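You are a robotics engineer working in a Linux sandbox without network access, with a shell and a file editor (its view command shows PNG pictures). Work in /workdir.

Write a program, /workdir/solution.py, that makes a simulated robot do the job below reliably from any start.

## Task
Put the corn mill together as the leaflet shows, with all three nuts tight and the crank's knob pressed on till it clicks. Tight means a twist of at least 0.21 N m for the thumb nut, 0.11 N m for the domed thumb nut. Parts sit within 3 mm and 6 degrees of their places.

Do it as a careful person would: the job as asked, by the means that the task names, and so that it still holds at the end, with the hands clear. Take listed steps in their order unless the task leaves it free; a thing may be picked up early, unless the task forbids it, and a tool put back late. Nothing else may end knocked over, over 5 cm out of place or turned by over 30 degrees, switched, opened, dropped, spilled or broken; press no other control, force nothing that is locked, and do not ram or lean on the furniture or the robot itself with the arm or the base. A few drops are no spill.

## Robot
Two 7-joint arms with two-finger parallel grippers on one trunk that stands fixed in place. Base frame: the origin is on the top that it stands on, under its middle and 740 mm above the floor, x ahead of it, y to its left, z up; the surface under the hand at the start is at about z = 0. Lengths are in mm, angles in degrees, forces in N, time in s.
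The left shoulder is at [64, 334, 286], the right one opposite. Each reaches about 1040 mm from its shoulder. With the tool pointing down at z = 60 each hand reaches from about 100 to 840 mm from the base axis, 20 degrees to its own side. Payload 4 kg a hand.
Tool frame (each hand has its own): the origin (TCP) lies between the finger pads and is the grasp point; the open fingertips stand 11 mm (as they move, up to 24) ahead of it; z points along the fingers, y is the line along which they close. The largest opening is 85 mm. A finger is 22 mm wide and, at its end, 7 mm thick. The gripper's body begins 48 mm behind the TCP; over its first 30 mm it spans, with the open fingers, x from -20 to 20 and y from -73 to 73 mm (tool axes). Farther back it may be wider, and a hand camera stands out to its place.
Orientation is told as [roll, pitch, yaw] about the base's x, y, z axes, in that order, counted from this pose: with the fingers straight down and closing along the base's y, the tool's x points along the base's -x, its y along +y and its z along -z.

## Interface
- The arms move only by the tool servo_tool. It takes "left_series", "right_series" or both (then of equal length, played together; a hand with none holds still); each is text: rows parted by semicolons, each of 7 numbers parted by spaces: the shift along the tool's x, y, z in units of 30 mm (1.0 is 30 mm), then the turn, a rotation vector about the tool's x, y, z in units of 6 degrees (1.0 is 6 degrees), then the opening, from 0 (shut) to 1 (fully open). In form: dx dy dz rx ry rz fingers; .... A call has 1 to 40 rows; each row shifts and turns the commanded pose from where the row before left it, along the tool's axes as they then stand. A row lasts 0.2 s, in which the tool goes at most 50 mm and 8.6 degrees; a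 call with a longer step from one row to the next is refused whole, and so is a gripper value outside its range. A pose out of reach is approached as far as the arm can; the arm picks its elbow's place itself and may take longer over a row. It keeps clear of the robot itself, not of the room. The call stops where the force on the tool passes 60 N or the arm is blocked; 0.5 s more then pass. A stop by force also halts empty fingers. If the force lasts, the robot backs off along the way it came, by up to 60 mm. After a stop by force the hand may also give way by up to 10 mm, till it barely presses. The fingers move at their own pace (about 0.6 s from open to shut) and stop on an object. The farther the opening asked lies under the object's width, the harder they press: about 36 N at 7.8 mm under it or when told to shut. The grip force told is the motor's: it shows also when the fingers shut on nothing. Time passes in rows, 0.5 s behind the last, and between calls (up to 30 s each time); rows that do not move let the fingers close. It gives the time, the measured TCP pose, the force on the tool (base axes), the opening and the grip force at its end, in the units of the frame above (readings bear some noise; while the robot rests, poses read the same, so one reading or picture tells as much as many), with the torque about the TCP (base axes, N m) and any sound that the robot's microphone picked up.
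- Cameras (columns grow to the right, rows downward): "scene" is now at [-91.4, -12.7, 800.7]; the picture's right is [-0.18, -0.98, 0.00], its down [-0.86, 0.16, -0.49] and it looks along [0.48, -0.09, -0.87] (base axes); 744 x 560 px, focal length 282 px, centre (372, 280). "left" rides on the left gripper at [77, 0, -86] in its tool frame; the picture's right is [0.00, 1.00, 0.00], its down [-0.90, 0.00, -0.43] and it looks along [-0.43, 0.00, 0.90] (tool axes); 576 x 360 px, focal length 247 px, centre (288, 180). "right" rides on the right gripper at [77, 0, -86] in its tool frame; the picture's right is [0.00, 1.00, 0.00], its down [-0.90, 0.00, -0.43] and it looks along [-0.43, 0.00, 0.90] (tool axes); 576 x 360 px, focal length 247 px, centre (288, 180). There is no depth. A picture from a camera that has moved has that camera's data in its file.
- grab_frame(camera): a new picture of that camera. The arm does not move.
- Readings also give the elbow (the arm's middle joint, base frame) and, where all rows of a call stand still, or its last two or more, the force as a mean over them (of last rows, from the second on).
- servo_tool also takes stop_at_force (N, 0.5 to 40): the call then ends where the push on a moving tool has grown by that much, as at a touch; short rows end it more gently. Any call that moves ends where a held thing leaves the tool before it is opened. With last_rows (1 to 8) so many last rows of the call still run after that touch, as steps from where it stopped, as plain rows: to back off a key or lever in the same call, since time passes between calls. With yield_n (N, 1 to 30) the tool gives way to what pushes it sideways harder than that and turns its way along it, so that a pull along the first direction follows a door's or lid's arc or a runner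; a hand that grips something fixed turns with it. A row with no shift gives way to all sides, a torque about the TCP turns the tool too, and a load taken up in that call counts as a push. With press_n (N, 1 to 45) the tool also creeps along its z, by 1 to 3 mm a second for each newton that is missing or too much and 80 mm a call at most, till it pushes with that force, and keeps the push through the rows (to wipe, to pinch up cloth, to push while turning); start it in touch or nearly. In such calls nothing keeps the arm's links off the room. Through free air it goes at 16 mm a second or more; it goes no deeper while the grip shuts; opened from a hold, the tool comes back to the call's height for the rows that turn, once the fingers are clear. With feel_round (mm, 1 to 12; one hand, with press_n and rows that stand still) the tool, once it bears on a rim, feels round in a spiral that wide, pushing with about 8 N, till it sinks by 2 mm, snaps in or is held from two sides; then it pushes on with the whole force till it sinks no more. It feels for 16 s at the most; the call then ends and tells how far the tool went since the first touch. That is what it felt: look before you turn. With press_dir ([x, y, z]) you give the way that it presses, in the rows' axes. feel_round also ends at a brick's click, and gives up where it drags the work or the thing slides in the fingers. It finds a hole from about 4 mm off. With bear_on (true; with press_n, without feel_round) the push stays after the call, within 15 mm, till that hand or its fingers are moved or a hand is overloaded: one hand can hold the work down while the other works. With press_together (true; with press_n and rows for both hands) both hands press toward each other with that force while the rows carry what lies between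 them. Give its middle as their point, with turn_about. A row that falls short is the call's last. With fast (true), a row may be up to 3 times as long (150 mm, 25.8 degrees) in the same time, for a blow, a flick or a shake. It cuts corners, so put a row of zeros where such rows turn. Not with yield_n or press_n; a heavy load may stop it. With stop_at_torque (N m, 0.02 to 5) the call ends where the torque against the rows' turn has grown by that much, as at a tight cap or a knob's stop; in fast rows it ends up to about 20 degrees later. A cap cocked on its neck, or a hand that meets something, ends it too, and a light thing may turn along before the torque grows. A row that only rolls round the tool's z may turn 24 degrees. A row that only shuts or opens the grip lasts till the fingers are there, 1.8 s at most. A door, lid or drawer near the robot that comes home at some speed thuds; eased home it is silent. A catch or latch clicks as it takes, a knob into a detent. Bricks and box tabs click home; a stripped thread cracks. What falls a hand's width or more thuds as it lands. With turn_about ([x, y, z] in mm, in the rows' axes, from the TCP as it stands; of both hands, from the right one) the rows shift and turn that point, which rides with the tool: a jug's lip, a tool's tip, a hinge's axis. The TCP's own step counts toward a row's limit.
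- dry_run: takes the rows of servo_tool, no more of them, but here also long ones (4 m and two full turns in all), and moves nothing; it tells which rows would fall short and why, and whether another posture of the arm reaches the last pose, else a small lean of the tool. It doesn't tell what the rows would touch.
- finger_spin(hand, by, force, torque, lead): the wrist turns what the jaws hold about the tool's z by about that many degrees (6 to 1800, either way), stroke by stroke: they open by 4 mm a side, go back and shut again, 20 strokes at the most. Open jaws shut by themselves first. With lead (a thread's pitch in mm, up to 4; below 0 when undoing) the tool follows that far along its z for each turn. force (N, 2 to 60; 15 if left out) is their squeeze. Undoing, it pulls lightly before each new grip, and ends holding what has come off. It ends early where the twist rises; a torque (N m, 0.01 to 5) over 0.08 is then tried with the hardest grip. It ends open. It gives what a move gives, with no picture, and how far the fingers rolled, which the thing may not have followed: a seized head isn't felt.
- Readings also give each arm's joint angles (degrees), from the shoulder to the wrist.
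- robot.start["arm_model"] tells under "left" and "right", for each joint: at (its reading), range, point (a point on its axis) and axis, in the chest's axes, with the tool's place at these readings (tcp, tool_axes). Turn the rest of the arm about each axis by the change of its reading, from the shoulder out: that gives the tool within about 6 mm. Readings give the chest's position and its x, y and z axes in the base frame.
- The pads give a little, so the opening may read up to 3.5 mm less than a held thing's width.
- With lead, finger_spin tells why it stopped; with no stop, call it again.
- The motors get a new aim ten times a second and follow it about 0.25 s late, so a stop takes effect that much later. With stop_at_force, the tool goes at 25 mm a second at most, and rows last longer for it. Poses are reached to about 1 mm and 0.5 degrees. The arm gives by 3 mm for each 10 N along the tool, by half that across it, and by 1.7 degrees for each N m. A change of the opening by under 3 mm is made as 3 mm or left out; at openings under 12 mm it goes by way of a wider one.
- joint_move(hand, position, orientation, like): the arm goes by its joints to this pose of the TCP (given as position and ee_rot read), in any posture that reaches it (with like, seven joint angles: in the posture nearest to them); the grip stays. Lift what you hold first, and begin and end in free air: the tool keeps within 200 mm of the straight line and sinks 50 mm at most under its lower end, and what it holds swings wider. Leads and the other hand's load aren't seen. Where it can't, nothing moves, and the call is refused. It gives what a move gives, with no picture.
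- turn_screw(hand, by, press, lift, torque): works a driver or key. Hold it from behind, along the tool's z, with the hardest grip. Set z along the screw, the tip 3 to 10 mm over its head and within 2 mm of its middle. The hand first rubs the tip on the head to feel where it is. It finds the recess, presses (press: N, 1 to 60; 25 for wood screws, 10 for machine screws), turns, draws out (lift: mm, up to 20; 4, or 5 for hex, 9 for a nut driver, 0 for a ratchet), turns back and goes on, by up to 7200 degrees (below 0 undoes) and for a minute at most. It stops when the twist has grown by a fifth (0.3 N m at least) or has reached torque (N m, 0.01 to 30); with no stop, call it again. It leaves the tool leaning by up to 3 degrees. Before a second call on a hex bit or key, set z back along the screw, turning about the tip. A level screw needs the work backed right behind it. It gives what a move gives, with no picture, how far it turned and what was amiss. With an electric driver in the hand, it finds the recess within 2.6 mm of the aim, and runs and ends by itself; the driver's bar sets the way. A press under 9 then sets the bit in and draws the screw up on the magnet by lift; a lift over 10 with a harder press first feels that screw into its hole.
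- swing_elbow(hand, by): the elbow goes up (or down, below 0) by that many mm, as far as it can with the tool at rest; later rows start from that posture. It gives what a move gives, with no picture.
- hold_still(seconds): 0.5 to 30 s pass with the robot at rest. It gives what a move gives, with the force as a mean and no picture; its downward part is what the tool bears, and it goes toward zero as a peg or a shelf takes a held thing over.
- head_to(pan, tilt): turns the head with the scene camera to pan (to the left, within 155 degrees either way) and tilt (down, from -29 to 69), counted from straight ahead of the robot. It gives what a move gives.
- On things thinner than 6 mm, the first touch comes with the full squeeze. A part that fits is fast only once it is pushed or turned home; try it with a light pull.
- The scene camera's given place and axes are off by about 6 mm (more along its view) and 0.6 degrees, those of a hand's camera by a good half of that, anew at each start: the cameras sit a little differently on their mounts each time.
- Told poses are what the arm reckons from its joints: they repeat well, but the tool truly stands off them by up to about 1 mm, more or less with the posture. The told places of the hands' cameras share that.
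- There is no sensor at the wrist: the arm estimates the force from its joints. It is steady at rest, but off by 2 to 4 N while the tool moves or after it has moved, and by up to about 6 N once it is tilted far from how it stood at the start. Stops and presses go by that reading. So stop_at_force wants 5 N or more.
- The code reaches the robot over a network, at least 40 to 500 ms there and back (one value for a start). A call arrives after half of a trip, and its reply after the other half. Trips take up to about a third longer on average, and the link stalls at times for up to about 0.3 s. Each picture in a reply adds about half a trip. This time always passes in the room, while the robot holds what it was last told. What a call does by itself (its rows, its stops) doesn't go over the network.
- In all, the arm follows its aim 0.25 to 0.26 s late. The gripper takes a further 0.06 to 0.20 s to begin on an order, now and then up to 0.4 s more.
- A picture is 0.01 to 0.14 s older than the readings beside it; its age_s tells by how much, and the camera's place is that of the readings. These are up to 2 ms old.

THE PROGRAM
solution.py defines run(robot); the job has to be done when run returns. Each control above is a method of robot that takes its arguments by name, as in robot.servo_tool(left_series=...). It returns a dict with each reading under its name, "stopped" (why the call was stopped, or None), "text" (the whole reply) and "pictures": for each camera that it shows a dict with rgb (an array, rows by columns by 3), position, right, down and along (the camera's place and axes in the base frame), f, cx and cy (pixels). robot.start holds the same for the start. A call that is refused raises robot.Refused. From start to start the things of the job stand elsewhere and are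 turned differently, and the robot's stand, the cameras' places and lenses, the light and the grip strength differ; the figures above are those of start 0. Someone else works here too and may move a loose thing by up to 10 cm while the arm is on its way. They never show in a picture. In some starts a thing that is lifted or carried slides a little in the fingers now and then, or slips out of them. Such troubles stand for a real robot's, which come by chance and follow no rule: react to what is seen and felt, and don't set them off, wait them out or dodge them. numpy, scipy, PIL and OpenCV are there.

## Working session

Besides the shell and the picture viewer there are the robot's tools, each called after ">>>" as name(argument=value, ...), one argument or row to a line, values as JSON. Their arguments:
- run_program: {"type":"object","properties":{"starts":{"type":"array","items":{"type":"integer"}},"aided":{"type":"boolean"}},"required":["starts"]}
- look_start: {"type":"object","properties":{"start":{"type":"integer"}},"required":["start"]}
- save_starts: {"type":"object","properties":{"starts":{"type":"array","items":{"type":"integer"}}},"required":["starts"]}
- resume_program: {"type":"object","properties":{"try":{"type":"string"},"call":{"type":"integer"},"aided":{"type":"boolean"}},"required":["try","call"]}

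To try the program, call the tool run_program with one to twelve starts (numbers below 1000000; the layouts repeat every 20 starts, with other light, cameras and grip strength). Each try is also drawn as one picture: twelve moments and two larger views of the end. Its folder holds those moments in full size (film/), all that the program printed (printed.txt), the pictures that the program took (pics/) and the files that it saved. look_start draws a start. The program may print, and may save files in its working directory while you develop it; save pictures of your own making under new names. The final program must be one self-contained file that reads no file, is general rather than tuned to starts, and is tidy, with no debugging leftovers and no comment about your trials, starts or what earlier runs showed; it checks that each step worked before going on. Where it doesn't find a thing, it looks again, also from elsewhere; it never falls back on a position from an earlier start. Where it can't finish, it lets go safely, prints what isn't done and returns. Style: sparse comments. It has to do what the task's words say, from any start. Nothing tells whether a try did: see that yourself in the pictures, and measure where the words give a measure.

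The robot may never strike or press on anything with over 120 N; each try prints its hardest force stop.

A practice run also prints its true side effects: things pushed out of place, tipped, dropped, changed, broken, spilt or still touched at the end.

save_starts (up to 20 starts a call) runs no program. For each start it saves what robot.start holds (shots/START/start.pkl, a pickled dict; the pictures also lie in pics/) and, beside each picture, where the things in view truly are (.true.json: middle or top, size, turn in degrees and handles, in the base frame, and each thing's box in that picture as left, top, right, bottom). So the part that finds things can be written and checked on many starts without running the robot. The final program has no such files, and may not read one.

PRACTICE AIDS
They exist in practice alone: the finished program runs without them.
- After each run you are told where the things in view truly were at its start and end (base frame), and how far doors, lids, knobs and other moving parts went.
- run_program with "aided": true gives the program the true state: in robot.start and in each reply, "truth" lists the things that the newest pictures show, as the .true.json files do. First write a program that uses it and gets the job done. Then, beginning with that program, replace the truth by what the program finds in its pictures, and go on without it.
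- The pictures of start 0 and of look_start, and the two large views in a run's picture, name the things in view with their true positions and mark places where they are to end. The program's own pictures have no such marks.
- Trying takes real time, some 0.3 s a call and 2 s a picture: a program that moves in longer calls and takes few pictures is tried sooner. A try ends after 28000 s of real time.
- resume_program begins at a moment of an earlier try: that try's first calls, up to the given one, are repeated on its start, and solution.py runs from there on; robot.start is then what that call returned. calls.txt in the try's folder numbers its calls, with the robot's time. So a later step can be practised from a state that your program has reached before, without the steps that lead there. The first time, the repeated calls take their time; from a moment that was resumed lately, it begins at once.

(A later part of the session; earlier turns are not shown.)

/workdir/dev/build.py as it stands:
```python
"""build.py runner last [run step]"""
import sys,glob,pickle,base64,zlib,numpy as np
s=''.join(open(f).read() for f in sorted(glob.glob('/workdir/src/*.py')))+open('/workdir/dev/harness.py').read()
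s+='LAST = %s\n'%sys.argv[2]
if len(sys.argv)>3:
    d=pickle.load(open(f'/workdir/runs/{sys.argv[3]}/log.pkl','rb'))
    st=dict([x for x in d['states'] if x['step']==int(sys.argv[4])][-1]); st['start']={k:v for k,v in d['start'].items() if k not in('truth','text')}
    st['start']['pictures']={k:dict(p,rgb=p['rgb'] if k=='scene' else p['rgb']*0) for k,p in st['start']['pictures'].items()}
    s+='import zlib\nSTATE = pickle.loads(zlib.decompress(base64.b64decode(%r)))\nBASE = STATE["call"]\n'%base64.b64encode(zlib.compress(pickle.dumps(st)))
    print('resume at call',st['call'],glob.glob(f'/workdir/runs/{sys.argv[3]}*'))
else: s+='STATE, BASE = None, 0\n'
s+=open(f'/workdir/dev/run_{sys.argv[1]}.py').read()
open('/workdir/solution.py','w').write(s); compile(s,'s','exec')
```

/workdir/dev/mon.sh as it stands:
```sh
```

```bash
sleep 420; cat /tmp/dry_a.txt /tmp/dry_b.txt | cut -c1-600; cat /tmp/t_search.py
```

```text
0 [] 93s 83 4505 high 2/36 <set aside hopper [0. 0. 1.]> hoppe:l0/1 drawe:r0/8 ring :l0/1 spind:l30/12 cone :l30/11 hoppe:l30/11 sleev:l0/1 sleev:l0/3 bridg:r0/2 bush:r30/15 <set aside thumb nut [0. 0. 1.]> thumb:r40/27 thumb:r0/2 <set aside thumb nut [0. 0. 1.]> thumb:r15/9 thumb:r0/1 setti:r45/18 <crank yaw 0> crank:l-15/10 <fork left 21.1 45> domed:r0/9 <set aside knob [-1.   0.   0.1]> knob:r110/40 <set aside knob [0. 0. 1.]> knob:l45/19 knob:r0/3
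5 [] 73s 80 4151 high 3/34 drawe:r0/6 ring :l0/1 spind:l30/13 cone :l30/11 hoppe:l30/11 sleev:l0/4 sleev:l15/7 bridg:r0/3 bush:r15/7 thumb:r0/3 thumb:l0/6 setti:r15/7 <crank yaw 0> crank:r0/6 <fork left 31.6 45> <set aside domed nut [0. 0. 1.]> domed:r40/23 domed:r0/4 <set aside knob [-1.   0.   0.1]> knob:r0/33 <set aside knob [0. 0. 1.]> knob:r-45/11 knob:r0/4
6 [] 77s 83 5103 high 1/30 drawe:r0/10 ring :r0/6 spind:l0/7 cone :l30/11 hoppe:r-30/10 sleev:l0/1 sleev:l0/1 bridg:r0/2 bush:l0/3 thumb:l0/1 thumb:r0/1 setti:l0/1 <crank yaw 0> crank:l15/30 <fork right 20.9 45> domed:l0/6 <set aside knob [-1.   0.   0.1]> knob:l-90/31 <set aside knob [0. 0. 1.]> knob:r-45/10 knob:l0/1
ring burr: the left arm has no free way
7 [] 109s 94 5154 high 7/37 <set aside crank [0. 0. 1.]> crank:r15/15 drawe:r40/17 ring :l15/7 <TROUBLE the left arm has no free way> ring :l30/20 spind:l30/14 cone :l30/16 hoppe:r30/11 sleev:r0/10 sleev:l45/19 bridg:r0/3 bush:r0/2 thumb:l0/37 thumb:r0/8 setti:r0/2 <crank yaw 0> crank:r15/9 <fork right 21.2 45> <set aside domed nut [0. 0. 1.]> domed:r0/1 domed:l0/5 <set aside knob [0. 0. 1.]> knob:r45/17 knob:r0/1
12 [] 97s 88 5401 high 5/39 <set aside cone burr [0. 0. 1.]> cone :r30/13 <set aside thumb nut [0. 0. 1.]> thumb:r30/16 drawe:r40/15 ring :r0/1 spind:l30/13 cone :r30/11 hoppe:r30/11 sleev:r0/3 sleev:r0/4 bridg:r0/2 bush:r0/2 thumb:r0/1 thumb:r0/1 setti:l-15/14 <crank yaw 0> crank:r15/9 <fork right 20.6 72> domed:l0/19 <set aside knob [-1.   0.   0.1]> knob:r0/31 <set aside knob [0. 0. 1.]> knob:r45/19 knob:r0/1
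13 [] 78s 86 4919 high 3/38 drawe:l0/2 ring :l0/3 spind:r0/13 cone :r30/11 hoppe:l45/16 sleev:r0/1 sleev:r0/1 bridg:r0/2 bush:r0/1 thumb:l0/8 thumb:r0/1 setti:r15/9 <crank yaw 0> crank:l-15/8 <fork right 24.2 45> <set aside domed nut [0. 0. 1.]> domed:r0/3 domed:l0/4 <set aside knob [-1.   0.   0.1]> knob:r0/37 <set aside knob [0. 0. 1.]> knob:r-45/10 knob:r0/1
14 [] 88s 79 4547 high 2/34 <set aside knob [0. 0. 1.]> knob:r35/21 drawe:l0/3 ring :l0/1 spind:l0/9 cone :l30/12 hoppe:r30/11 sleev:l0/1 sleev:l0/4 <set aside knob [0. 0. 1.]> knob:r45/10 bridg:r45/50 bush:r30/14 thumb:r0/3 <set aside thumb nut [0. 0. 1.]> thumb:r15/9 thumb:r0/3 setti:r0/1 <crank yaw 0> crank:r15/10 <fork right 20.3 45> <set aside domed nut [0. 0. 1.]> domed:r15/6 domed:l0/12 knob:r0/2
15 [] 84s 74 4529 high 2/31 <set aside ring burr [0. 0. 1.]> ring :l15/11 drawe:l20/13 ring :l0/3 spind:l30/16 cone :r30/11 hoppe:r45/16 sleev:l15/7 sleev:l0/1 bridg:r0/3 bush:r0/2 thumb:r0/2 thumb:l0/12 setti:r15/7 <crank yaw 180> crank:r0/1 <fork left 24.3 45> domed:r0/6 <set aside knob [0. 0. 1.]> knob:r-35/13 knob:l0/4
exec(open('/workdir/dev/slides.py').read().split("if __name__")[0])
def note(*a): print(*[round(float(x),2) if isinstance(x,(float,np.floating)) else x for x in a])
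for name,model,calls in (('015_start5',BUSH,(247,251,253,264,266)),('015_start7',SPINDLE,(153,155,157,160)),('015_start2',DRAWER,(71,72,73,76,78))):
    R=Run(name); calls=[c for c in calls if c in R.looks()]; views=[R.at(c) for c in calls]; R.state(calls[0]); sc=R.job.scout
    sc.cells=R.job.scout.cells
    it=iter([views[:2]]+[[]]*9); sc.sweep=lambda *a: next(it)
    more=iter(views[2:]); sc.look_closely=lambda *a: next(more,None)
    t0=time.time(); sc.search(); th=R.room.the(model); print(name,th.lost,th.centre,th.T[2,:3],sc.examined and 'examined',R.room.floor,time.time()-t0)
    if th.base is None and not th.lost:
        try: sc.cross_check(th,views[-1],sc.confirm(th,views[-1]))
        except Trouble as t: print(t)
```

```bash
cd /workdir && export OMP_NUM_THREADS=1 OPENBLAS_NUM_THREADS=1; cat dev/logs.py; timeout 500 python /tmp/t_search.py 2>&1 | cut -c1-250; cat /tmp/dry_a.txt /tmp/dry_b.txt | cut -c1-60
```

```text
exec(open('/workdir/dev/data.py').read())
exec(open('/workdir/dev/harness.py').read()); BASE=0
import os
def load_calls(dir,d):
    if 'log' in d: return d['log']
    log=[]
    with open(dir+'/calls.pkl','rb') as f:
        while True:
            try: log.append(pickle.load(f))
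            except (EOFError,pickle.UnpicklingError): return log
class Run:
    def __init__(self,name):
        self.dir=sorted(glob.glob(f'/workdir/runs/{name}*'))[0]
        self.d=pickle.load(open(self.dir+'/log.pkl','rb')); self.log=load_calls(self.dir,self.d)
        self.base=self.d['state']['call'] if self.d.get('state') else 0
        r=Fake(); r.start=self.d['start']; self.job=Job(r); self.room=self.job.room
    def looks(self): return [i+1+self.base for i,e in enumerate(self.log) if e['tool']=='grab_frame']
    def state(self,call,after=False):
        i=call-1-self.base; e=self.log[i]
        now=next((x['reply'] for x in self.log[i::-1] if 'left_position' in x['reply']),self.d['now'])
        st=(self.log[min(i+1,len(self.log)-1)] if after else e).get('state') or [s for s in self.d['states'] if s['call']<=call or s is self.d['states'][0]][-1]
        restore(self.job,st,now); self.truth=e['reply'].get('truth') or []
        return e
    def at(self,call,after=False):
        """restores the state before the given grab_frame call (or after its fits); gives its view"""
        e=self.state(call,after)
        name=e['args']['camera']; arm={a.name:a for a in self.job.arms}.get(name)
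        p=e['reply']['pictures'][name]
        if p['rgb'].ndim<3: p=dict(p,rgb=cv2.imdecode(p['rgb'],1))
        return self.room.view(p,arm)
    def thing(self,name,k=0): return [t for t in self.room.inventory if t.name==name][k]
found bush 0.53 [ 480.64 -244.94   11.35] -1.0 [(0.31, 'bush', 2, 0.4), (0.3, 'bush', 12, 0.0)]
found bush 0.46 [ 481.02 -245.32   11.35] -1.0 [(0.31, 'bush', 4, 1.0), (0.3, 'bush', 5, 1.0)]
still lost []
015_start5 False [ 481.02 -245.32   11.35] [-0.  0. -1.] examined 100.0 13.23035717010498
confirm bush 0.27 1.0 [6.89 1.62 0.  ] -0.0
the bush is not where it was
glance sleeve 0.76 1.0
glance spindle holder 0.72 1.0
standing 0.46
still lost []
015_start7 False [  7.5  159.93  83.9 ] [0. 0. 1.] set() 100.0 2.1381144523620605
glance bush 0.75 1.0
glance thumb nut 0.75 1.0
glance setting ring 0.89 1.0
glance bush 0.81 1.0
glance thumb nut 0.72 1.0
found drawer 0.57 [274.5  107.05  18.8 ] -1.0 [(0.55, 'drawer', 8, -1.0), (0.52, 'drawer', 21, 1.0)]
found drawer 0.53 [276.39 106.88  18.8 ] -1.0 [(0.53, 'drawer', 8, -1.0), (0.5, 'drawer', 6, -1.0)]
still lost []
015_start2 False [276.39 106.88  18.8 ] [-0.   -0.07 -1.  ] examined 100.0 161.08153796195984
confirm drawer 0.49 0.94 [-0.09 -0.09  0.  ] -0.02
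rivals [0.2  0.28 0.26]
0 [] 93s 83 4505 high 2/36 <set aside hopper [0. 0. 1.]> hop
5 [] 73s 80 4151 high 3/34 drawe:r0/6 ring :l0/1 spind:l30/1
6 [] 77s 83 5103 high 1/30 drawe:r0/10 ring :r0/6 spind:l0/7
ring burr: the left arm has no free way
7 [] 109s 94 5154 high 7/37 <set aside crank [0. 0. 1.]> cra
8 [] 83s 84 5074 high 4/32 <set aside hopper [0. 0. 1.]> hop
9 [] 119s 74 4457 high 1/30 drawe:r0/6 ring :l0/1 spind:l30/
12 [] 97s 88 5401 high 5/39 <set aside cone burr [0. 0. 1.]>
13 [] 78s 86 4919 high 3/38 drawe:l0/2 ring :l0/3 spind:r0/1
14 [] 88s 79 4547 high 2/34 <set aside knob [0. 0. 1.]> knob
15 [] 84s 74 4529 high 2/31 <set aside ring burr [0. 0. 1.]>
16 [] 81s 85 4814 high 1/33 <set aside crank [0. 0. 1.]> cra
17 [] 149s 77 4398 high 3/33 drawe:l0/2 ring :l15/9 spind:l3
```

```bash
cd /workdir && python dev/build.py dev "range(15)" && rm -rf old/src017 && cp -r src old/src017; cat dev/mon.sh
```

```text
(no output)
```

>>> run_program(
  starts=[40,41,42,43,44,45,46,47,48,49],
  aided=true,
)

```text
start 40: the program ran to its end; ended at 1676 s after 600 calls; force stops 0; side effects: none; picture: runs/017_start40/film.png
truly, at the start (base frame, mm): corn mill case middle [357.0, -110.0, 88.0], turned 163.0 degrees; meal drawer middle [201.0, 141.0, 22.0], turned 153.0 degrees; ring burr middle [569.0, 269.0, 13.0], turned -39.0 degrees; spindle middle [287.0, 338.0, 84.0], turned -64.0 degrees; cone burr middle [351.0, 259.0, 16.0], turned -48.0 degrees; hopper middle [422.0, 103.0, 29.0], turned -154.0 degrees; bridge middle [425.0, -459.0, 6.0], turned -6.0 degrees; brass bush middle [207.0, -322.0, 12.0], turned 102.0 degrees; crank middle [320.0, -362.0, 16.0], turned 149.0 degrees; sleeve middle [449.0, 219.0, 38.0], turned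 -91.0 degrees; sleeve middle [407.0, 334.0, 38.0], turned -100.0 degrees; thumb nut middle [154.0, -329.0, 8.0], turned 38.0 degrees; thumb nut middle [258.0, -463.0, 8.0], turned -56.0 degrees; crank knob middle [253.0, -253.0, 15.0], turned -2.0 degrees; leaflet middle [620.0, -20.0, 133.0], turned -87.0 degrees
truly, at the end (base frame, mm): corn mill case middle [357.0, -111.0, 88.0], turned 163.0 degrees; meal drawer middle [364.0, -91.0, 34.0], turned 163.0 degrees; ring burr middle [358.0, -111.0, 87.0], turned -68.0 degrees; spindle middle [357.0, -111.0, 137.0], turned -18.0 degrees; cone burr middle [357.0, -111.0, 100.0], turned 40.0 degrees; hopper middle [358.0, -110.0, 121.0], turned -49.0 degrees; bridge middle [357.0, -111.0, 156.0], turned -17.0 degrees; brass bush middle [357.0, -111.0, 162.0], turned 64.0 degrees; setting ring middle [356.0, -111.0, 183.0], turned -116.0 degrees; crank middle [318.0, -98.0, 204.0], turned 162.0 degrees; sleeve middle [273.0, -85.0, 112.0], turned -33.0 degrees; sleeve middle [441.0, -136.0, 112.0], turned -51.0 degrees; thumb nut middle [273.0, -85.0, 170.0], turned 51.0 degrees; thumb nut middle [441.0, -136.0, 170.0], turned -86.0 degrees; domed thumb nut middle [356.0, -111.0, 213.0], turned -95.0 degrees; crank knob middle [279.0, -85.0, 220.0], turned 99.0 degrees
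thumb nut: the thumb nut slipped out of the fingers
end

start 41: the program ran to its end; ended at 1511 s after 491 calls; force stops 0; side effects: none; picture: runs/017_start41/film.png
truly, at the start (base frame, mm): corn mill case middle [333.0, -94.0, 88.0], turned 20.0 degrees; meal drawer middle [241.0, 116.0, 22.0], turned -92.0 degrees; ring burr middle [285.0, 437.0, 13.0], turned 148.0 degrees; spindle middle [256.0, 287.0, 84.0], turned -106.0 degrees; cone burr middle [568.0, 242.0, 16.0], turned 53.0 degrees; hopper middle [401.0, 97.0, 29.0], turned -75.0 degrees; bridge middle [504.0, -390.0, 6.0], turned -3.0 degrees; brass bush middle [304.0, -358.0, 12.0], turned -53.0 degrees; setting ring middle [378.0, -481.0, 8.0], turned 179.0 degrees; crank middle [469.0, -568.0, 16.0], turned -2.0 degrees; sleeve middle [501.0, 187.0, 38.0], turned -78.0 degrees; sleeve middle [314.0, 216.0, 38.0], turned -60.0 degrees; thumb nut middle [144.0, -121.0, 8.0], turned 124.0 degrees; thumb nut middle [170.0, 17.0, 8.0], turned 130.0 degrees; crank knob middle [168.0, -274.0, 15.0], turned 134.0 degrees; leaflet middle [579.0, -85.0, 133.0], turned -90.0 degrees
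truly, at the end (base frame, mm): corn mill case middle [333.0, -94.0, 88.0], turned 20.0 degrees; meal drawer middle [340.0, -114.0, 34.0], turned 20.0 degrees; ring burr middle [333.0, -95.0, 87.0], turned 39.0 degrees; spindle middle [334.0, -94.0, 137.0], turned 106.0 degrees; cone burr middle [334.0, -94.0, 100.0], turned -7.0 degrees; hopper middle [333.0, -94.0, 121.0], turned -84.0 degrees; bridge middle [334.0, -94.0, 156.0], turned 20.0 degrees; brass bush middle [334.0, -94.0, 162.0], turned 3.0 degrees; setting ring middle [334.0, -94.0, 182.0], turned -100.0 degrees; crank middle [372.0, -80.0, 204.0], turned 19.0 degrees; sleeve middle [251.0, -124.0, 112.0], turned 108.0 degrees; sleeve middle [416.0, -64.0, 112.0], turned -84.0 degrees; thumb nut middle [251.0, -124.0, 170.0], turned 10.0 degrees; thumb nut middle [416.0, -64.0, 170.0], turned -10.0 degrees; domed thumb nut middle [335.0, -93.0, 213.0], turned 176.0 degrees; crank knob middle [168.0, -274.0, 15.0], turned 134.0 degrees
ring burr: the ring burr slipped out of the fingers
knob: no grip suits the knob
knob: no grip suits the knob
knob: no grip suits the knob
knob: no grip suits the knob
knob: no grip suits the knob
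knob: no grip suits the knob
knob: no grip suits the knob
knob: no grip suits the knob
knob: no grip suits the knob
knob: no grip suits the knob
knob: no grip suits the knob
knob: no grip suits the knob
FAILED 14
end

start 42: the program ran to its end; ended at 2325 s after 788 calls; force stops 0; side effects: none; picture: runs/017_start42/film.png
truly, at the start (base frame, mm): corn mill case middle [390.0, 111.0, 88.0], turned -88.0 degrees; meal drawer middle [139.0, 195.0, 22.0], turned 173.0 degrees; ring burr middle [170.0, 399.0, 13.0], turned -47.0 degrees; spindle middle [258.0, 468.0, 84.0], turned -75.0 degrees; cone burr middle [584.0, 448.0, 16.0], turned 105.0 degrees; hopper middle [351.0, 338.0, 29.0], turned -67.0 degrees; bridge middle [421.0, -235.0, 6.0], turned -70.0 degrees; brass bush middle [119.0, 78.0, 12.0], turned 124.0 degrees; setting ring middle [376.0, -60.0, 8.0], turned -16.0 degrees; crank middle [295.0, -181.0, 16.0], turned 49.0 degrees; sleeve middle [465.0, 427.0, 38.0], turned -76.0 degrees; sleeve middle [407.0, 519.0, 38.0], turned -90.0 degrees; thumb nut middle [183.0, -326.0, 8.0], turned -9.0 degrees; thumb nut middle [244.0, 66.0, 8.0], turned -9.0 degrees; domed thumb nut middle [151.0, -384.0, 10.0], turned -11.0 degrees; crank knob middle [80.0, -247.0, 15.0], turned -95.0 degrees
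truly, at the end (base frame, mm): corn mill case middle [390.0, 111.0, 88.0], turned -88.0 degrees; meal drawer middle [369.0, 110.0, 34.0], turned -88.0 degrees; ring burr middle [390.0, 110.0, 87.0], turned -165.0 degrees; cone burr middle [390.0, 111.0, 100.0], turned 46.0 degrees; hopper middle [390.0, 109.0, 121.0], turned -107.0 degrees; bridge middle [390.0, 111.0, 156.0], turned -88.0 degrees; setting ring middle [390.0, 110.0, 183.0], turned -42.0 degrees; crank middle [391.0, 69.0, 204.0], turned -89.0 degrees; sleeve middle [393.0, 23.0, 112.0], turned 108.0 degrees; sleeve middle [387.0, 199.0, 112.0], turned 137.0 degrees; thumb nut middle [387.0, 199.0, 170.0], turned 116.0 degrees; thumb nut middle [393.0, 23.0, 170.0], turned -46.0 degrees; domed thumb nut middle [390.0, 110.0, 213.0], turned 141.0 degrees; crank knob middle [391.0, 28.0, 220.0], turned 138.0 degrees; spindle holder middle [258.0, 468.0, 14.0], turned -75.0 degrees
drawer: the thumb nut is not as it seemed
drawer: the drawer slipped out of the fingers
bush: the bush slipped out of the fingers
crank: the crank slipped out of the fingers
crank: the crank slipped out of the fingers
domed nut: the domed nut slipped out of the fingers
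domed nut: the domed nut slipped out of the fingers
domed nut: the right arm is in the way
end

start 43: the program ran to its end; ended at 1566 s after 538 calls; force stops 0; side effects: none; picture: runs/017_start43/film.png
truly, at the start (base frame, mm): corn mill case middle [428.0, 1.0, 88.0], turned -93.0 degrees; meal drawer middle [122.0, 99.0, 22.0], turned 158.0 degrees; ring burr middle [234.0, 433.0, 13.0], turned -7.0 degrees; spindle middle [455.0, 462.0, 84.0], turned -89.0 degrees; cone burr middle [376.0, 511.0, 16.0], turned 4.0 degrees; hopper middle [393.0, 234.0, 29.0], turned -109.0 degrees; bridge middle [545.0, -250.0, 6.0], turned 14.0 degrees; brass bush middle [255.0, -53.0, 12.0], turned -124.0 degrees; setting ring middle [359.0, -303.0, 8.0], turned -18.0 degrees; crank middle [373.0, -189.0, 16.0], turned 33.0 degrees; sleeve middle [517.0, 369.0, 38.0], turned -87.0 degrees; sleeve middle [402.0, 403.0, 38.0], turned -56.0 degrees; thumb nut middle [464.0, -142.0, 8.0], turned 90.0 degrees; thumb nut middle [321.0, 117.0, 8.0], turned 82.0 degrees; domed thumb nut middle [518.0, -384.0, 10.0], turned 172.0 degrees; crank knob middle [280.0, -192.0, 15.0], turned 21.0 degrees
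truly, at the end (base frame, mm): corn mill case middle [428.0, 1.0, 88.0], turned -93.0 degrees; meal drawer middle [406.0, 2.0, 34.0], turned -93.0 degrees; ring burr middle [428.0, 2.0, 87.0], turned 20.0 degrees; cone burr middle [428.0, 0.0, 100.0], turned -30.0 degrees; hopper middle [428.0, 1.0, 121.0], turned -140.0 degrees; bridge middle [428.0, 1.0, 156.0], turned 87.0 degrees; setting ring middle [428.0, 0.0, 183.0], turned -50.0 degrees; crank middle [425.0, -40.0, 204.0], turned -95.0 degrees; sleeve middle [432.0, 89.0, 112.0], turned 120.0 degrees; sleeve middle [423.0, -87.0, 112.0], turned 122.0 degrees; thumb nut middle [423.0, -87.0, 170.0], turned -179.0 degrees; thumb nut middle [432.0, 88.0, 170.0], turned 50.0 degrees; domed thumb nut middle [429.0, 0.0, 213.0], turned -132.0 degrees; crank knob middle [422.0, -82.0, 220.0], turned -178.0 degrees
end

start 44: the program ran to its end; ended at 1641 s after 511 calls; force stops 0; side effects: none; picture: runs/017_start44/film.png
truly, at the start (base frame, mm): corn mill case middle [362.0, 33.0, 88.0], turned -95.0 degrees; meal drawer middle [233.0, 233.0, 22.0], turned -82.0 degrees; ring burr middle [467.0, 439.0, 13.0], turned 173.0 degrees; spindle middle [210.0, 342.0, 84.0], turned -55.0 degrees; cone burr middle [391.0, 279.0, 16.0], turned 155.0 degrees; hopper middle [135.0, 82.0, 29.0], turned 71.0 degrees; bridge middle [504.0, -285.0, 6.0], turned -167.0 degrees; brass bush middle [284.0, -292.0, 12.0], turned -4.0 degrees; setting ring middle [302.0, -347.0, 8.0], turned 149.0 degrees; crank middle [212.0, -60.0, 16.0], turned -70.0 degrees; sleeve middle [468.0, 358.0, 38.0], turned -97.0 degrees; sleeve middle [393.0, 352.0, 38.0], turned -84.0 degrees; thumb nut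 middle [266.0, -153.0, 8.0], turned 121.0 degrees; thumb nut middle [139.0, -44.0, 8.0], turned -15.0 degrees; domed thumb nut middle [64.0, -135.0, 10.0], turned 69.0 degrees; crank knob middle [381.0, -382.0, 15.0], turned -98.0 degrees
truly, at the end (base frame, mm): corn mill case middle [362.0, 33.0, 88.0], turned -95.0 degrees; meal drawer middle [341.0, 35.0, 34.0], turned -95.0 degrees; ring burr middle [363.0, 33.0, 87.0], turned 92.0 degrees; cone burr middle [362.0, 33.0, 100.0], turned -108.0 degrees; hopper middle [363.0, 32.0, 121.0], turned -116.0 degrees; bridge middle [363.0, 33.0, 156.0], turned -95.0 degrees; setting ring middle [363.0, 32.0, 183.0], turned -81.0 degrees; crank middle [358.0, -8.0, 204.0], turned -97.0 degrees; sleeve middle [370.0, 121.0, 112.0], turned 153.0 degrees; sleeve middle [355.0, -55.0, 112.0], turned 150.0 degrees; thumb nut middle [370.0, 121.0, 170.0], turned 42.0 degrees; thumb nut middle [354.0, -55.0, 170.0], turned -91.0 degrees; domed thumb nut middle [363.0, 32.0, 213.0], turned 23.0 degrees; crank knob middle [353.0, -49.0, 220.0], turned 172.0 degrees; spindle holder middle [210.0, 342.0, 14.0], turned -55.0 degrees
drawer: the drawer is not where it was
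end

start 45: the program ran to its end; ended at 1611 s after 515 calls; force stops 0; side effects: none; picture: runs/017_start45/film.png
truly, at the start (base frame, mm): corn mill case middle [329.0, -40.0, 88.0], turned -139.0 degrees; meal drawer middle [277.0, 190.0, 22.0], turned -92.0 degrees; ring burr middle [526.0, 469.0, 13.0], turned 177.0 degrees; spindle middle [226.0, 349.0, 84.0], turned -82.0 degrees; cone burr middle [578.0, 279.0, 16.0], turned 152.0 degrees; hopper middle [464.0, 184.0, 29.0], turned -86.0 degrees; bridge middle [496.0, -346.0, 6.0], turned -93.0 degrees; brass bush middle [634.0, -272.0, 12.0], turned 115.0 degrees; setting ring middle [300.0, -471.0, 8.0], turned -18.0 degrees; crank middle [359.0, -307.0, 16.0], turned 174.0 degrees; sleeve middle [368.0, 286.0, 38.0], turned -63.0 degrees; sleeve middle [330.0, 378.0, 38.0], turned -66.0 degrees; thumb nut middle [406.0, -376.0, 8.0], turned -41.0 degrees; thumb nut middle [280.0, -245.0, 8.0], turned 143.0 degrees; crank knob middle [199.0, -217.0, 15.0], turned 52.0 degrees; leaflet middle [634.0, -11.0, 133.0], turned -91.0 degrees
truly, at the end (base frame, mm): corn mill case middle [329.0, -40.0, 88.0], turned -139.0 degrees; meal drawer middle [316.0, -24.0, 34.0], turned -139.0 degrees; ring burr middle [330.0, -41.0, 87.0], turned 153.0 degrees; spindle middle [329.0, -40.0, 137.0], turned -52.0 degrees; cone burr middle [329.0, -40.0, 100.0], turned -95.0 degrees; hopper middle [330.0, -40.0, 121.0], turned 59.0 degrees; bridge middle [329.0, -40.0, 156.0], turned -139.0 degrees; brass bush middle [329.0, -41.0, 162.0], turned -174.0 degrees; setting ring middle [329.0, -41.0, 183.0], turned -23.0 degrees; crank middle [297.0, -66.0, 204.0], turned -142.0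 degrees; sleeve middle [396.0, 17.0, 112.0], turned -96.0 degrees; sleeve middle [262.0, -98.0, 112.0], turned -69.0 degrees; thumb nut middle [396.0, 17.0, 170.0], turned 24.0 degrees; thumb nut middle [263.0, -98.0, 170.0], turned -9.0 degrees; domed thumb nut middle [328.0, -41.0, 213.0], turned -177.0 degrees; crank knob middle [264.0, -91.0, 220.0], turned -170.0 degrees
end

start 46: the program ran to its end; ended at 1720 s after 518 calls; force stops 0; side effects: none; picture: runs/017_start46/film.png
truly, at the start (base frame, mm): corn mill case middle [416.0, 72.0, 88.0], turned -91.0 degrees; meal drawer middle [173.0, 36.0, 22.0], turned -83.0 degrees; ring burr middle [294.0, 280.0, 13.0], turned -169.0 degrees; spindle middle [313.0, 383.0, 84.0], turned -125.0 degrees; hopper middle [412.0, 256.0, 29.0], turned -87.0 degrees; bridge middle [607.0, -313.0, 6.0], turned -90.0 degrees; brass bush middle [302.0, -22.0, 12.0], turned 73.0 degrees; setting ring middle [373.0, -135.0, 8.0], turned -166.0 degrees; crank middle [177.0, -223.0, 16.0], turned 112.0 degrees; sleeve middle [504.0, 402.0, 38.0], turned -87.0 degrees; sleeve middle [521.0, 356.0, 38.0], turned -81.0 degrees; thumb nut middle [437.0, -163.0, 8.0], turned -114.0 degrees; thumb nut middle [506.0, -314.0, 8.0], turned 133.0 degrees; domed thumb nut middle [157.0, -108.0, 10.0], turned 92.0 degrees; crank knob middle [335.0, -281.0, 15.0], turned 77.0 degrees; leaflet middle [634.0, 63.0, 133.0], turned -90.0 degrees
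truly, at the end (base frame, mm): corn mill case middle [416.0, 72.0, 88.0], turned -91.0 degrees; meal drawer middle [395.0, 73.0, 34.0], turned -91.0 degrees; ring burr middle [417.0, 73.0, 87.0], turned -65.0 degrees; cone burr middle [416.0, 72.0, 100.0], turned -56.0 degrees; hopper middle [417.0, 74.0, 121.0], turned -88.0 degrees; bridge middle [416.0, 72.0, 156.0], turned 89.0 degrees; setting ring middle [417.0, 71.0, 183.0], turned -88.0 degrees; crank middle [417.0, 31.0, 204.0], turned -90.0 degrees; sleeve middle [414.0, -16.0, 112.0], turned 92.0 degrees; sleeve middle [418.0, 160.0, 112.0], turned 172.0 degrees; thumb nut middle [414.0, -16.0, 170.0], turned 95.0 degrees; thumb nut middle [418.0, 160.0, 170.0], turned -153.0 degrees; domed thumb nut middle [417.0, 71.0, 213.0], turned 53.0 degrees; crank knob middle [417.0, -11.0, 220.0], turned -2.0 degrees; spindle holder middle [313.0, 383.0, 14.0], turned -125.0 degrees
bridge: the bridge is not where it was
end

start 47: the program ran to its end; ended at 1932 s after 597 calls; force stops 0; side effects: none; picture: runs/017_start47/film.png
truly, at the start (base frame, mm): corn mill case middle [336.0, -59.0, 88.0], turned -44.0 degrees; meal drawer middle [-33.0, -201.0, 22.0], turned -9.0 degrees; ring burr middle [-142.0, 36.0, 13.0], turned 66.0 degrees; spindle middle [8.0, 160.0, 84.0], turned -73.0 degrees; cone burr middle [-62.0, 263.0, 16.0], turned -156.0 degrees; hopper middle [144.0, 17.0, 29.0], turned -40.0 degrees; bridge middle [662.0, -175.0, 6.0], turned 19.0 degrees; brass bush middle [417.0, -272.0, 12.0], turned -115.0 degrees; setting ring middle [395.0, -507.0, 8.0], turned -22.0 degrees; crank middle [168.0, -148.0, 16.0], turned 95.0 degrees; sleeve middle [185.0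, 170.0, 38.0], turned -36.0 degrees; sleeve middle [113.0, 252.0, 38.0], turned -10.0 degrees; thumb nut middle [226.0, -367.0, 8.0], turned -131.0 degrees; thumb nut middle [348.0, -330.0, 8.0], turned 173.0 degrees; domed thumb nut middle [500.0, -360.0, 10.0], turned -81.0 degrees; crank knob middle [609.0, -415.0, 15.0], turned -113.0 degrees
truly, at the end (base frame, mm): corn mill case middle [336.0, -59.0, 88.0], turned -44.0 degrees; meal drawer middle [322.0, -74.0, 34.0], turned -44.0 degrees; ring burr middle [337.0, -60.0, 87.0], turned -23.0 degrees; spindle middle [337.0, -59.0, 137.0], turned 132.0 degrees; cone burr middle [337.0, -58.0, 100.0], turned -160.0 degrees; hopper middle [337.0, -59.0, 121.0], turned -39.0 degrees; bridge middle [337.0, -59.0, 156.0], turned -44.0 degrees; brass bush middle [337.0, -59.0, 162.0], turned -83.0 degrees; setting ring middle [338.0, -59.0, 183.0], turned 88.0 degrees; crank middle [365.0, -89.0, 204.0], turned -48.0 degrees; sleeve middle [399.0, -121.0, 112.0], turned -80.0 degrees; sleeve middle [274.0, 3.0, 112.0], turned -114.0 degrees; thumb nut middle [273.0, 3.0, 170.0], turned 170.0 degrees; thumb nut middle [399.0, -121.0, 170.0], turned 143.0 degrees; domed thumb nut middle [338.0, -59.0, 213.0], turned -168.0 degrees; crank knob middle [393.0, -119.0, 220.0], turned -89.0 degrees
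drawer: the drawer is not where it was
ring burr: the left arm has no free way
thumb nut: the left arm was stopped: stopped in row 1 (left hand): the arm was blocked (upper arm on something outside); the commanded pose is now the measured one
end

start 48: the program ran to its end; ended at 1696 s after 526 calls; force stops 0; side effects: none; picture: runs/017_start48/film.png
truly, at the start (base frame, mm): corn mill case middle [395.0, 65.0, 88.0], turned -90.0 degrees; meal drawer middle [252.0, 281.0, 22.0], turned -34.0 degrees; ring burr middle [503.0, 541.0, 13.0], turned 34.0 degrees; spindle middle [279.0, 444.0, 84.0], turned -71.0 degrees; cone burr middle [312.0, 548.0, 16.0], turned 138.0 degrees; hopper middle [204.0, 113.0, 29.0], turned -175.0 degrees; bridge middle [221.0, -449.0, 6.0], turned -8.0 degrees; brass bush middle [400.0, -309.0, 12.0], turned 44.0 degrees; setting ring middle [242.0, -134.0, 8.0], turned 11.0 degrees; crank middle [365.0, -175.0, 16.0], turned 4.0 degrees; sleeve middle [429.0, 402.0, 38.0], turned -110.0 degrees; sleeve middle [544.0, 340.0, 38.0], turned -109.0 degrees; thumb nut middle [372.0, 237.0, 8.0], turned 102.0 degrees; thumb nut middle [444.0, -90.0, 8.0], turned -10.0 degrees; domed thumb nut middle [294.0, 97.0, 10.0], turned 104.0 degrees; crank knob middle [480.0, -201.0, 15.0], turned 16.0 degrees
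truly, at the end (base frame, mm): corn mill case middle [395.0, 65.0, 88.0], turned -90.0 degrees; meal drawer middle [374.0, 66.0, 34.0], turned -90.0 degrees; ring burr middle [396.0, 65.0, 87.0], turned -40.0 degrees; cone burr middle [395.0, 65.0, 100.0], turned -165.0 degrees; hopper middle [395.0, 65.0, 121.0], turned -39.0 degrees; bridge middle [395.0, 65.0, 156.0], turned 90.0 degrees; setting ring middle [395.0, 64.0, 183.0], turned -3.0 degrees; crank middle [394.0, 24.0, 204.0], turned -91.0 degrees; sleeve middle [395.0, -23.0, 112.0], turned 114.0 degrees; sleeve middle [395.0, 153.0, 112.0], turned -168.0 degrees; thumb nut middle [395.0, -23.0, 170.0], turned 121.0 degrees; thumb nut middle [395.0, 153.0, 170.0], turned 100.0 degrees; domed thumb nut middle [395.0, 64.0, 213.0], turned 43.0 degrees; crank knob middle [393.0, -18.0, 220.0], turned 178.0 degrees; spindle holder middle [279.0, 444.0, 14.0], turned -71.0 degrees
end

start 49: the program ran to its end; ended at 1711 s after 503 calls; force stops 0; side effects: none; picture: runs/017_start49/film.png
truly, at the start (base frame, mm): corn mill case middle [419.0, 74.0, 88.0], turned -103.0 degrees; meal drawer middle [206.0, 137.0, 22.0], turned -83.0 degrees; ring burr middle [626.0, 344.0, 13.0], turned 146.0 degrees; spindle middle [221.0, 396.0, 84.0], turned -124.0 degrees; cone burr middle [339.0, 424.0, 16.0], turned 18.0 degrees; hopper middle [360.0, 279.0, 29.0], turned -77.0 degrees; bridge middle [549.0, -285.0, 6.0], turned -18.0 degrees; brass bush middle [217.0, -84.0, 12.0], turned -147.0 degrees; setting ring middle [407.0, -376.0, 8.0], turned 83.0 degrees; crank middle [384.0, -145.0, 16.0], turned 93.0 degrees; sleeve middle [458.0, 362.0, 38.0], turned -115.0 degrees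; sleeve middle [501.0, 315.0, 38.0], turned -122.0 degrees; thumb nut middle [291.0, -16.0, 8.0], turned -22.0 degrees; thumb nut middle [468.0, -94.0, 8.0], turned 38.0 degrees; domed thumb nut middle [485.0, -149.0, 10.0], turned 129.0 degrees; crank knob middle [190.0, -407.0, 15.0], turned -104.0 degrees
truly, at the end (base frame, mm): corn mill case middle [419.0, 74.0, 88.0], turned -103.0 degrees; meal drawer middle [398.0, 79.0, 34.0], turned -103.0 degrees; ring burr middle [419.0, 73.0, 87.0], turned 113.0 degrees; cone burr middle [420.0, 74.0, 100.0], turned -145.0 degrees; hopper middle [419.0, 74.0, 121.0], turned 120.0 degrees; bridge middle [420.0, 74.0, 156.0], turned 77.0 degrees; setting ring middle [420.0, 73.0, 183.0], turned -3.0 degrees; crank middle [412.0, 33.0, 204.0], turned -101.0 degrees; sleeve middle [440.0, 159.0, 112.0], turned -23.0 degrees; sleeve middle [398.0, -12.0, 112.0], turned -120.0 degrees; thumb nut middle [439.0, 159.0, 170.0], turned -6.0 degrees; thumb nut middle [399.0, -12.0, 170.0], turned -63.0 degrees; domed thumb nut middle [420.0, 73.0, 213.0], turned 57.0 degrees; crank knob middle [405.0, -7.0, 220.0], turned -109.0 degrees; spindle holder middle [221.0, 396.0, 14.0], turned -124.0 degrees
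end
```

```bash
cd /workdir; grep -n "=== step 14" -A14 runs/017_start41/notes.txt | cut -c1-220; grep -n "found knob" runs/017_start41/notes.txt | cut -c1-200; echo; grep -n "blocked" -B12 -A10 runs/017_start47/notes.txt | cut -c1-260; grep -h "TROUBLE\|REFUSED" runs/017_*/notes.txt | cut -c1-200
```

```text
289:[462 1440s] === step 14
290-[466 1448s] confirm case 0.77 0.3 [-0.2   1.38  0.  ] -0.04
291-[466 1448s] crank 0.4 0.55 0.52
292-[466 1448s] TROUBLE no grip suits the knob
293-[468 1453s] confirm case 0.78 0.3 [0.01 0.29 0.  ] -0.03
294-[468 1453s] crank 0.44 0.44 0.49
295-[468 1453s] TROUBLE no grip suits the knob
296-[470 1457s] confirm case 0.78 0.3 [ 0.08 -0.    0.  ] -0.03
297-[470 1457s] crank 0.44 0.39 0.51
298-[470 1457s] TROUBLE no grip suits the knob
299-[472 1462s] confirm case 0.78 0.3 [-0.01  0.03  0.  ] -0.02
300-[472 1462s] crank 0.46 0.38 0.52
301-[472 1462s] TROUBLE no grip suits the knob
302-[474 1467s] confirm case 0.78 0.3 [ 0.01 -0.02  0.  ] -0.02
303-[474 1467s] crank 0.46 0.37 0.52
12:[33 79s] found knob 0.38 [ 663.58 -274.16   15.27] 0.12 [(0.38, 'knob', 494, 0.1), (0.38, 'knob', 494, 0.1)]

226-[390 1204s] confirm thumb nut 0.71 1.0 [-1.34 -1.1   0.  ] -0.0
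227-[390 1204s] rivals [0.31]
228-[392 1206s] confirm thumb nut 0.82 1.0 [0.09 0.28 0.  ] 0.0
229-[392 1206s] glance crank 0.8 1.0
230-[392 1206s] glance thumb nut 0.7 1.0
231-[395 1211s] gripped 30.0 29.4 32.7 [-1.   0.7  0.4]
232-[399 1219s] in hand thumb nut 0.53 -0.24 0.54
233-[399 1219s] confirm case 0.79 0.13 [-0.56 -0.14  0.  ] 0.0
234-[401 1222s] in hand thumb nut 0.58 -0.01 0.6
235-[401 1222s] confirm case 0.81 0.09 [-0.17 -0.55 -0.  ] 0.02
236-[403 1226s] sink None [ 0.22 -0.42  0.6 ] [ 0.9 -1.1  1.8]
237-[404 1228s] press [ 0.22 -0.42  0.5 ] [0.  0.6 8.3]
238:[405 1237s]    >> finger_spin the left upper arm leant on something, up to 28 N | stops so far: 1 | stopped: the arm was blocked (upper arm on something outside); the commanded pose is now the measured one | fingers rolled: 201.0 | strokes: 2
239-[405 1237s] spin 6.8 [0.   0.1  5.31] 29.6 [ 0.5  0.4 -7. ] [0.16 0.15 0.19]
240-[406 1239s]    >> servo_tool the left upper arm leant on something, up to 21 N | stops so far: 1
241:[407 1240s]    >> servo_tool the left upper arm leant on something, up to 66 N | hardest press of base, trunk or arm so far: 66 N | stops so far: 2 | stopped in row 1 (left hand): the arm was blocked (upper arm on something outside); the commanded pose is 
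242:[407 1240s] TROUBLE the left arm was stopped: stopped in row 1 (left hand): the arm was blocked (upper arm on something outside); the commanded pose is now the measured one
243:[408 1242s]    >> servo_tool the left upper arm leant on something, up to 68 N | hardest press of base, trunk or arm so far: 67 N | stops so far: 3 | stopped in row 7 (left hand): the arm was blocked (upper arm on something outside); the commanded pose is 
244-[409 1243s]    >> servo_tool the left upper arm leant on something, up to 12 N | hardest press of base, trunk or arm so far: 67 N | stops so far: 3
245-[409 1243s] reach for thumb nut right 0 6.5
246-[410 1248s]    >> joint_move the left upper arm leant on something, up to 19 N | hardest press of base, trunk or arm so far: 67 N | stops so far: 3
247-[411 1255s]    >> joint_move hardest press of base, trunk or arm so far: 67 N | stops so far: 3
248-[412 1257s]    >> servo_tool hardest press of base, trunk or arm so far: 67 N | stops so far: 3
249-[413 1257s] confirm case 0.71 0.55 [0.77 0.   0.  ] -0.01
250-[414 1259s]    >> servo_tool hardest press of base, trunk or arm so far: 67 N | stops so far: 3
251-[415 1259s] confirm case 0.62 0.56 [-0.6   0.16  0.  ] -0.01
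252-[416 1261s]    >> servo_tool hardest press of base, trunk or arm so far: 67 N | stops so far: 3
253-[417 1263s]    >> servo_tool hardest press of base, trunk or arm so far: 67 N | stops so far: 3
[294 596s] TROUBLE the thumb nut slipped out of the fingers
[92 240s] TROUBLE the ring burr slipped out of the fingers
[466 1448s] TROUBLE no grip suits the knob
[468 1453s] TROUBLE no grip suits the knob
[470 1457s] TROUBLE no grip suits the knob
[472 1462s] TROUBLE no grip suits the knob
[474 1467s] TROUBLE no grip suits the knob
[476 1472s] TROUBLE no grip suits the knob
[478 1477s] TROUBLE no grip suits the knob
[480 1482s] TROUBLE no grip suits the knob
[482 1487s] TROUBLE no grip suits the knob
[484 1492s] TROUBLE no grip suits the knob
[486 1496s] TROUBLE no grip suits the knob
[488 1501s] TROUBLE no grip suits the knob
[46 154s] TROUBLE the thumb nut is not as it seemed
[95 279s] TROUBLE the drawer slipped out of the fingers
[316 781s] TROUBLE the bush slipped out of the fingers
[477 1438s] TROUBLE the crank slipped out of the fingers
[500 1500s] TROUBLE the crank slipped out of the fingers
[569 1646s] TROUBLE the domed nut slipped out of the fingers
[592 1693s] TROUBLE the domed nut slipped out of the fingers
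[615 1764s] TROUBLE the right arm is in the way
[490 1469s] REFUSED joint_move it found no way there; nothing moved {'position': array([ 352., -238.,  136.]), 'like': array([  87.,   53.,    0.,   96.,   91.,   60., -146.])} [array([73., -5., -4., 
[64 181s] TROUBLE the drawer is not where it was
[215 527s] TROUBLE the bridge is not where it was
[103 365s] TROUBLE the drawer is not where it was
[156 513s] TROUBLE the left arm has no free way
[407 1240s] TROUBLE the left arm was stopped: stopped in row 1 (left hand): the arm was blocked (upper arm on something outside); the commanded pose is now the measured one
```

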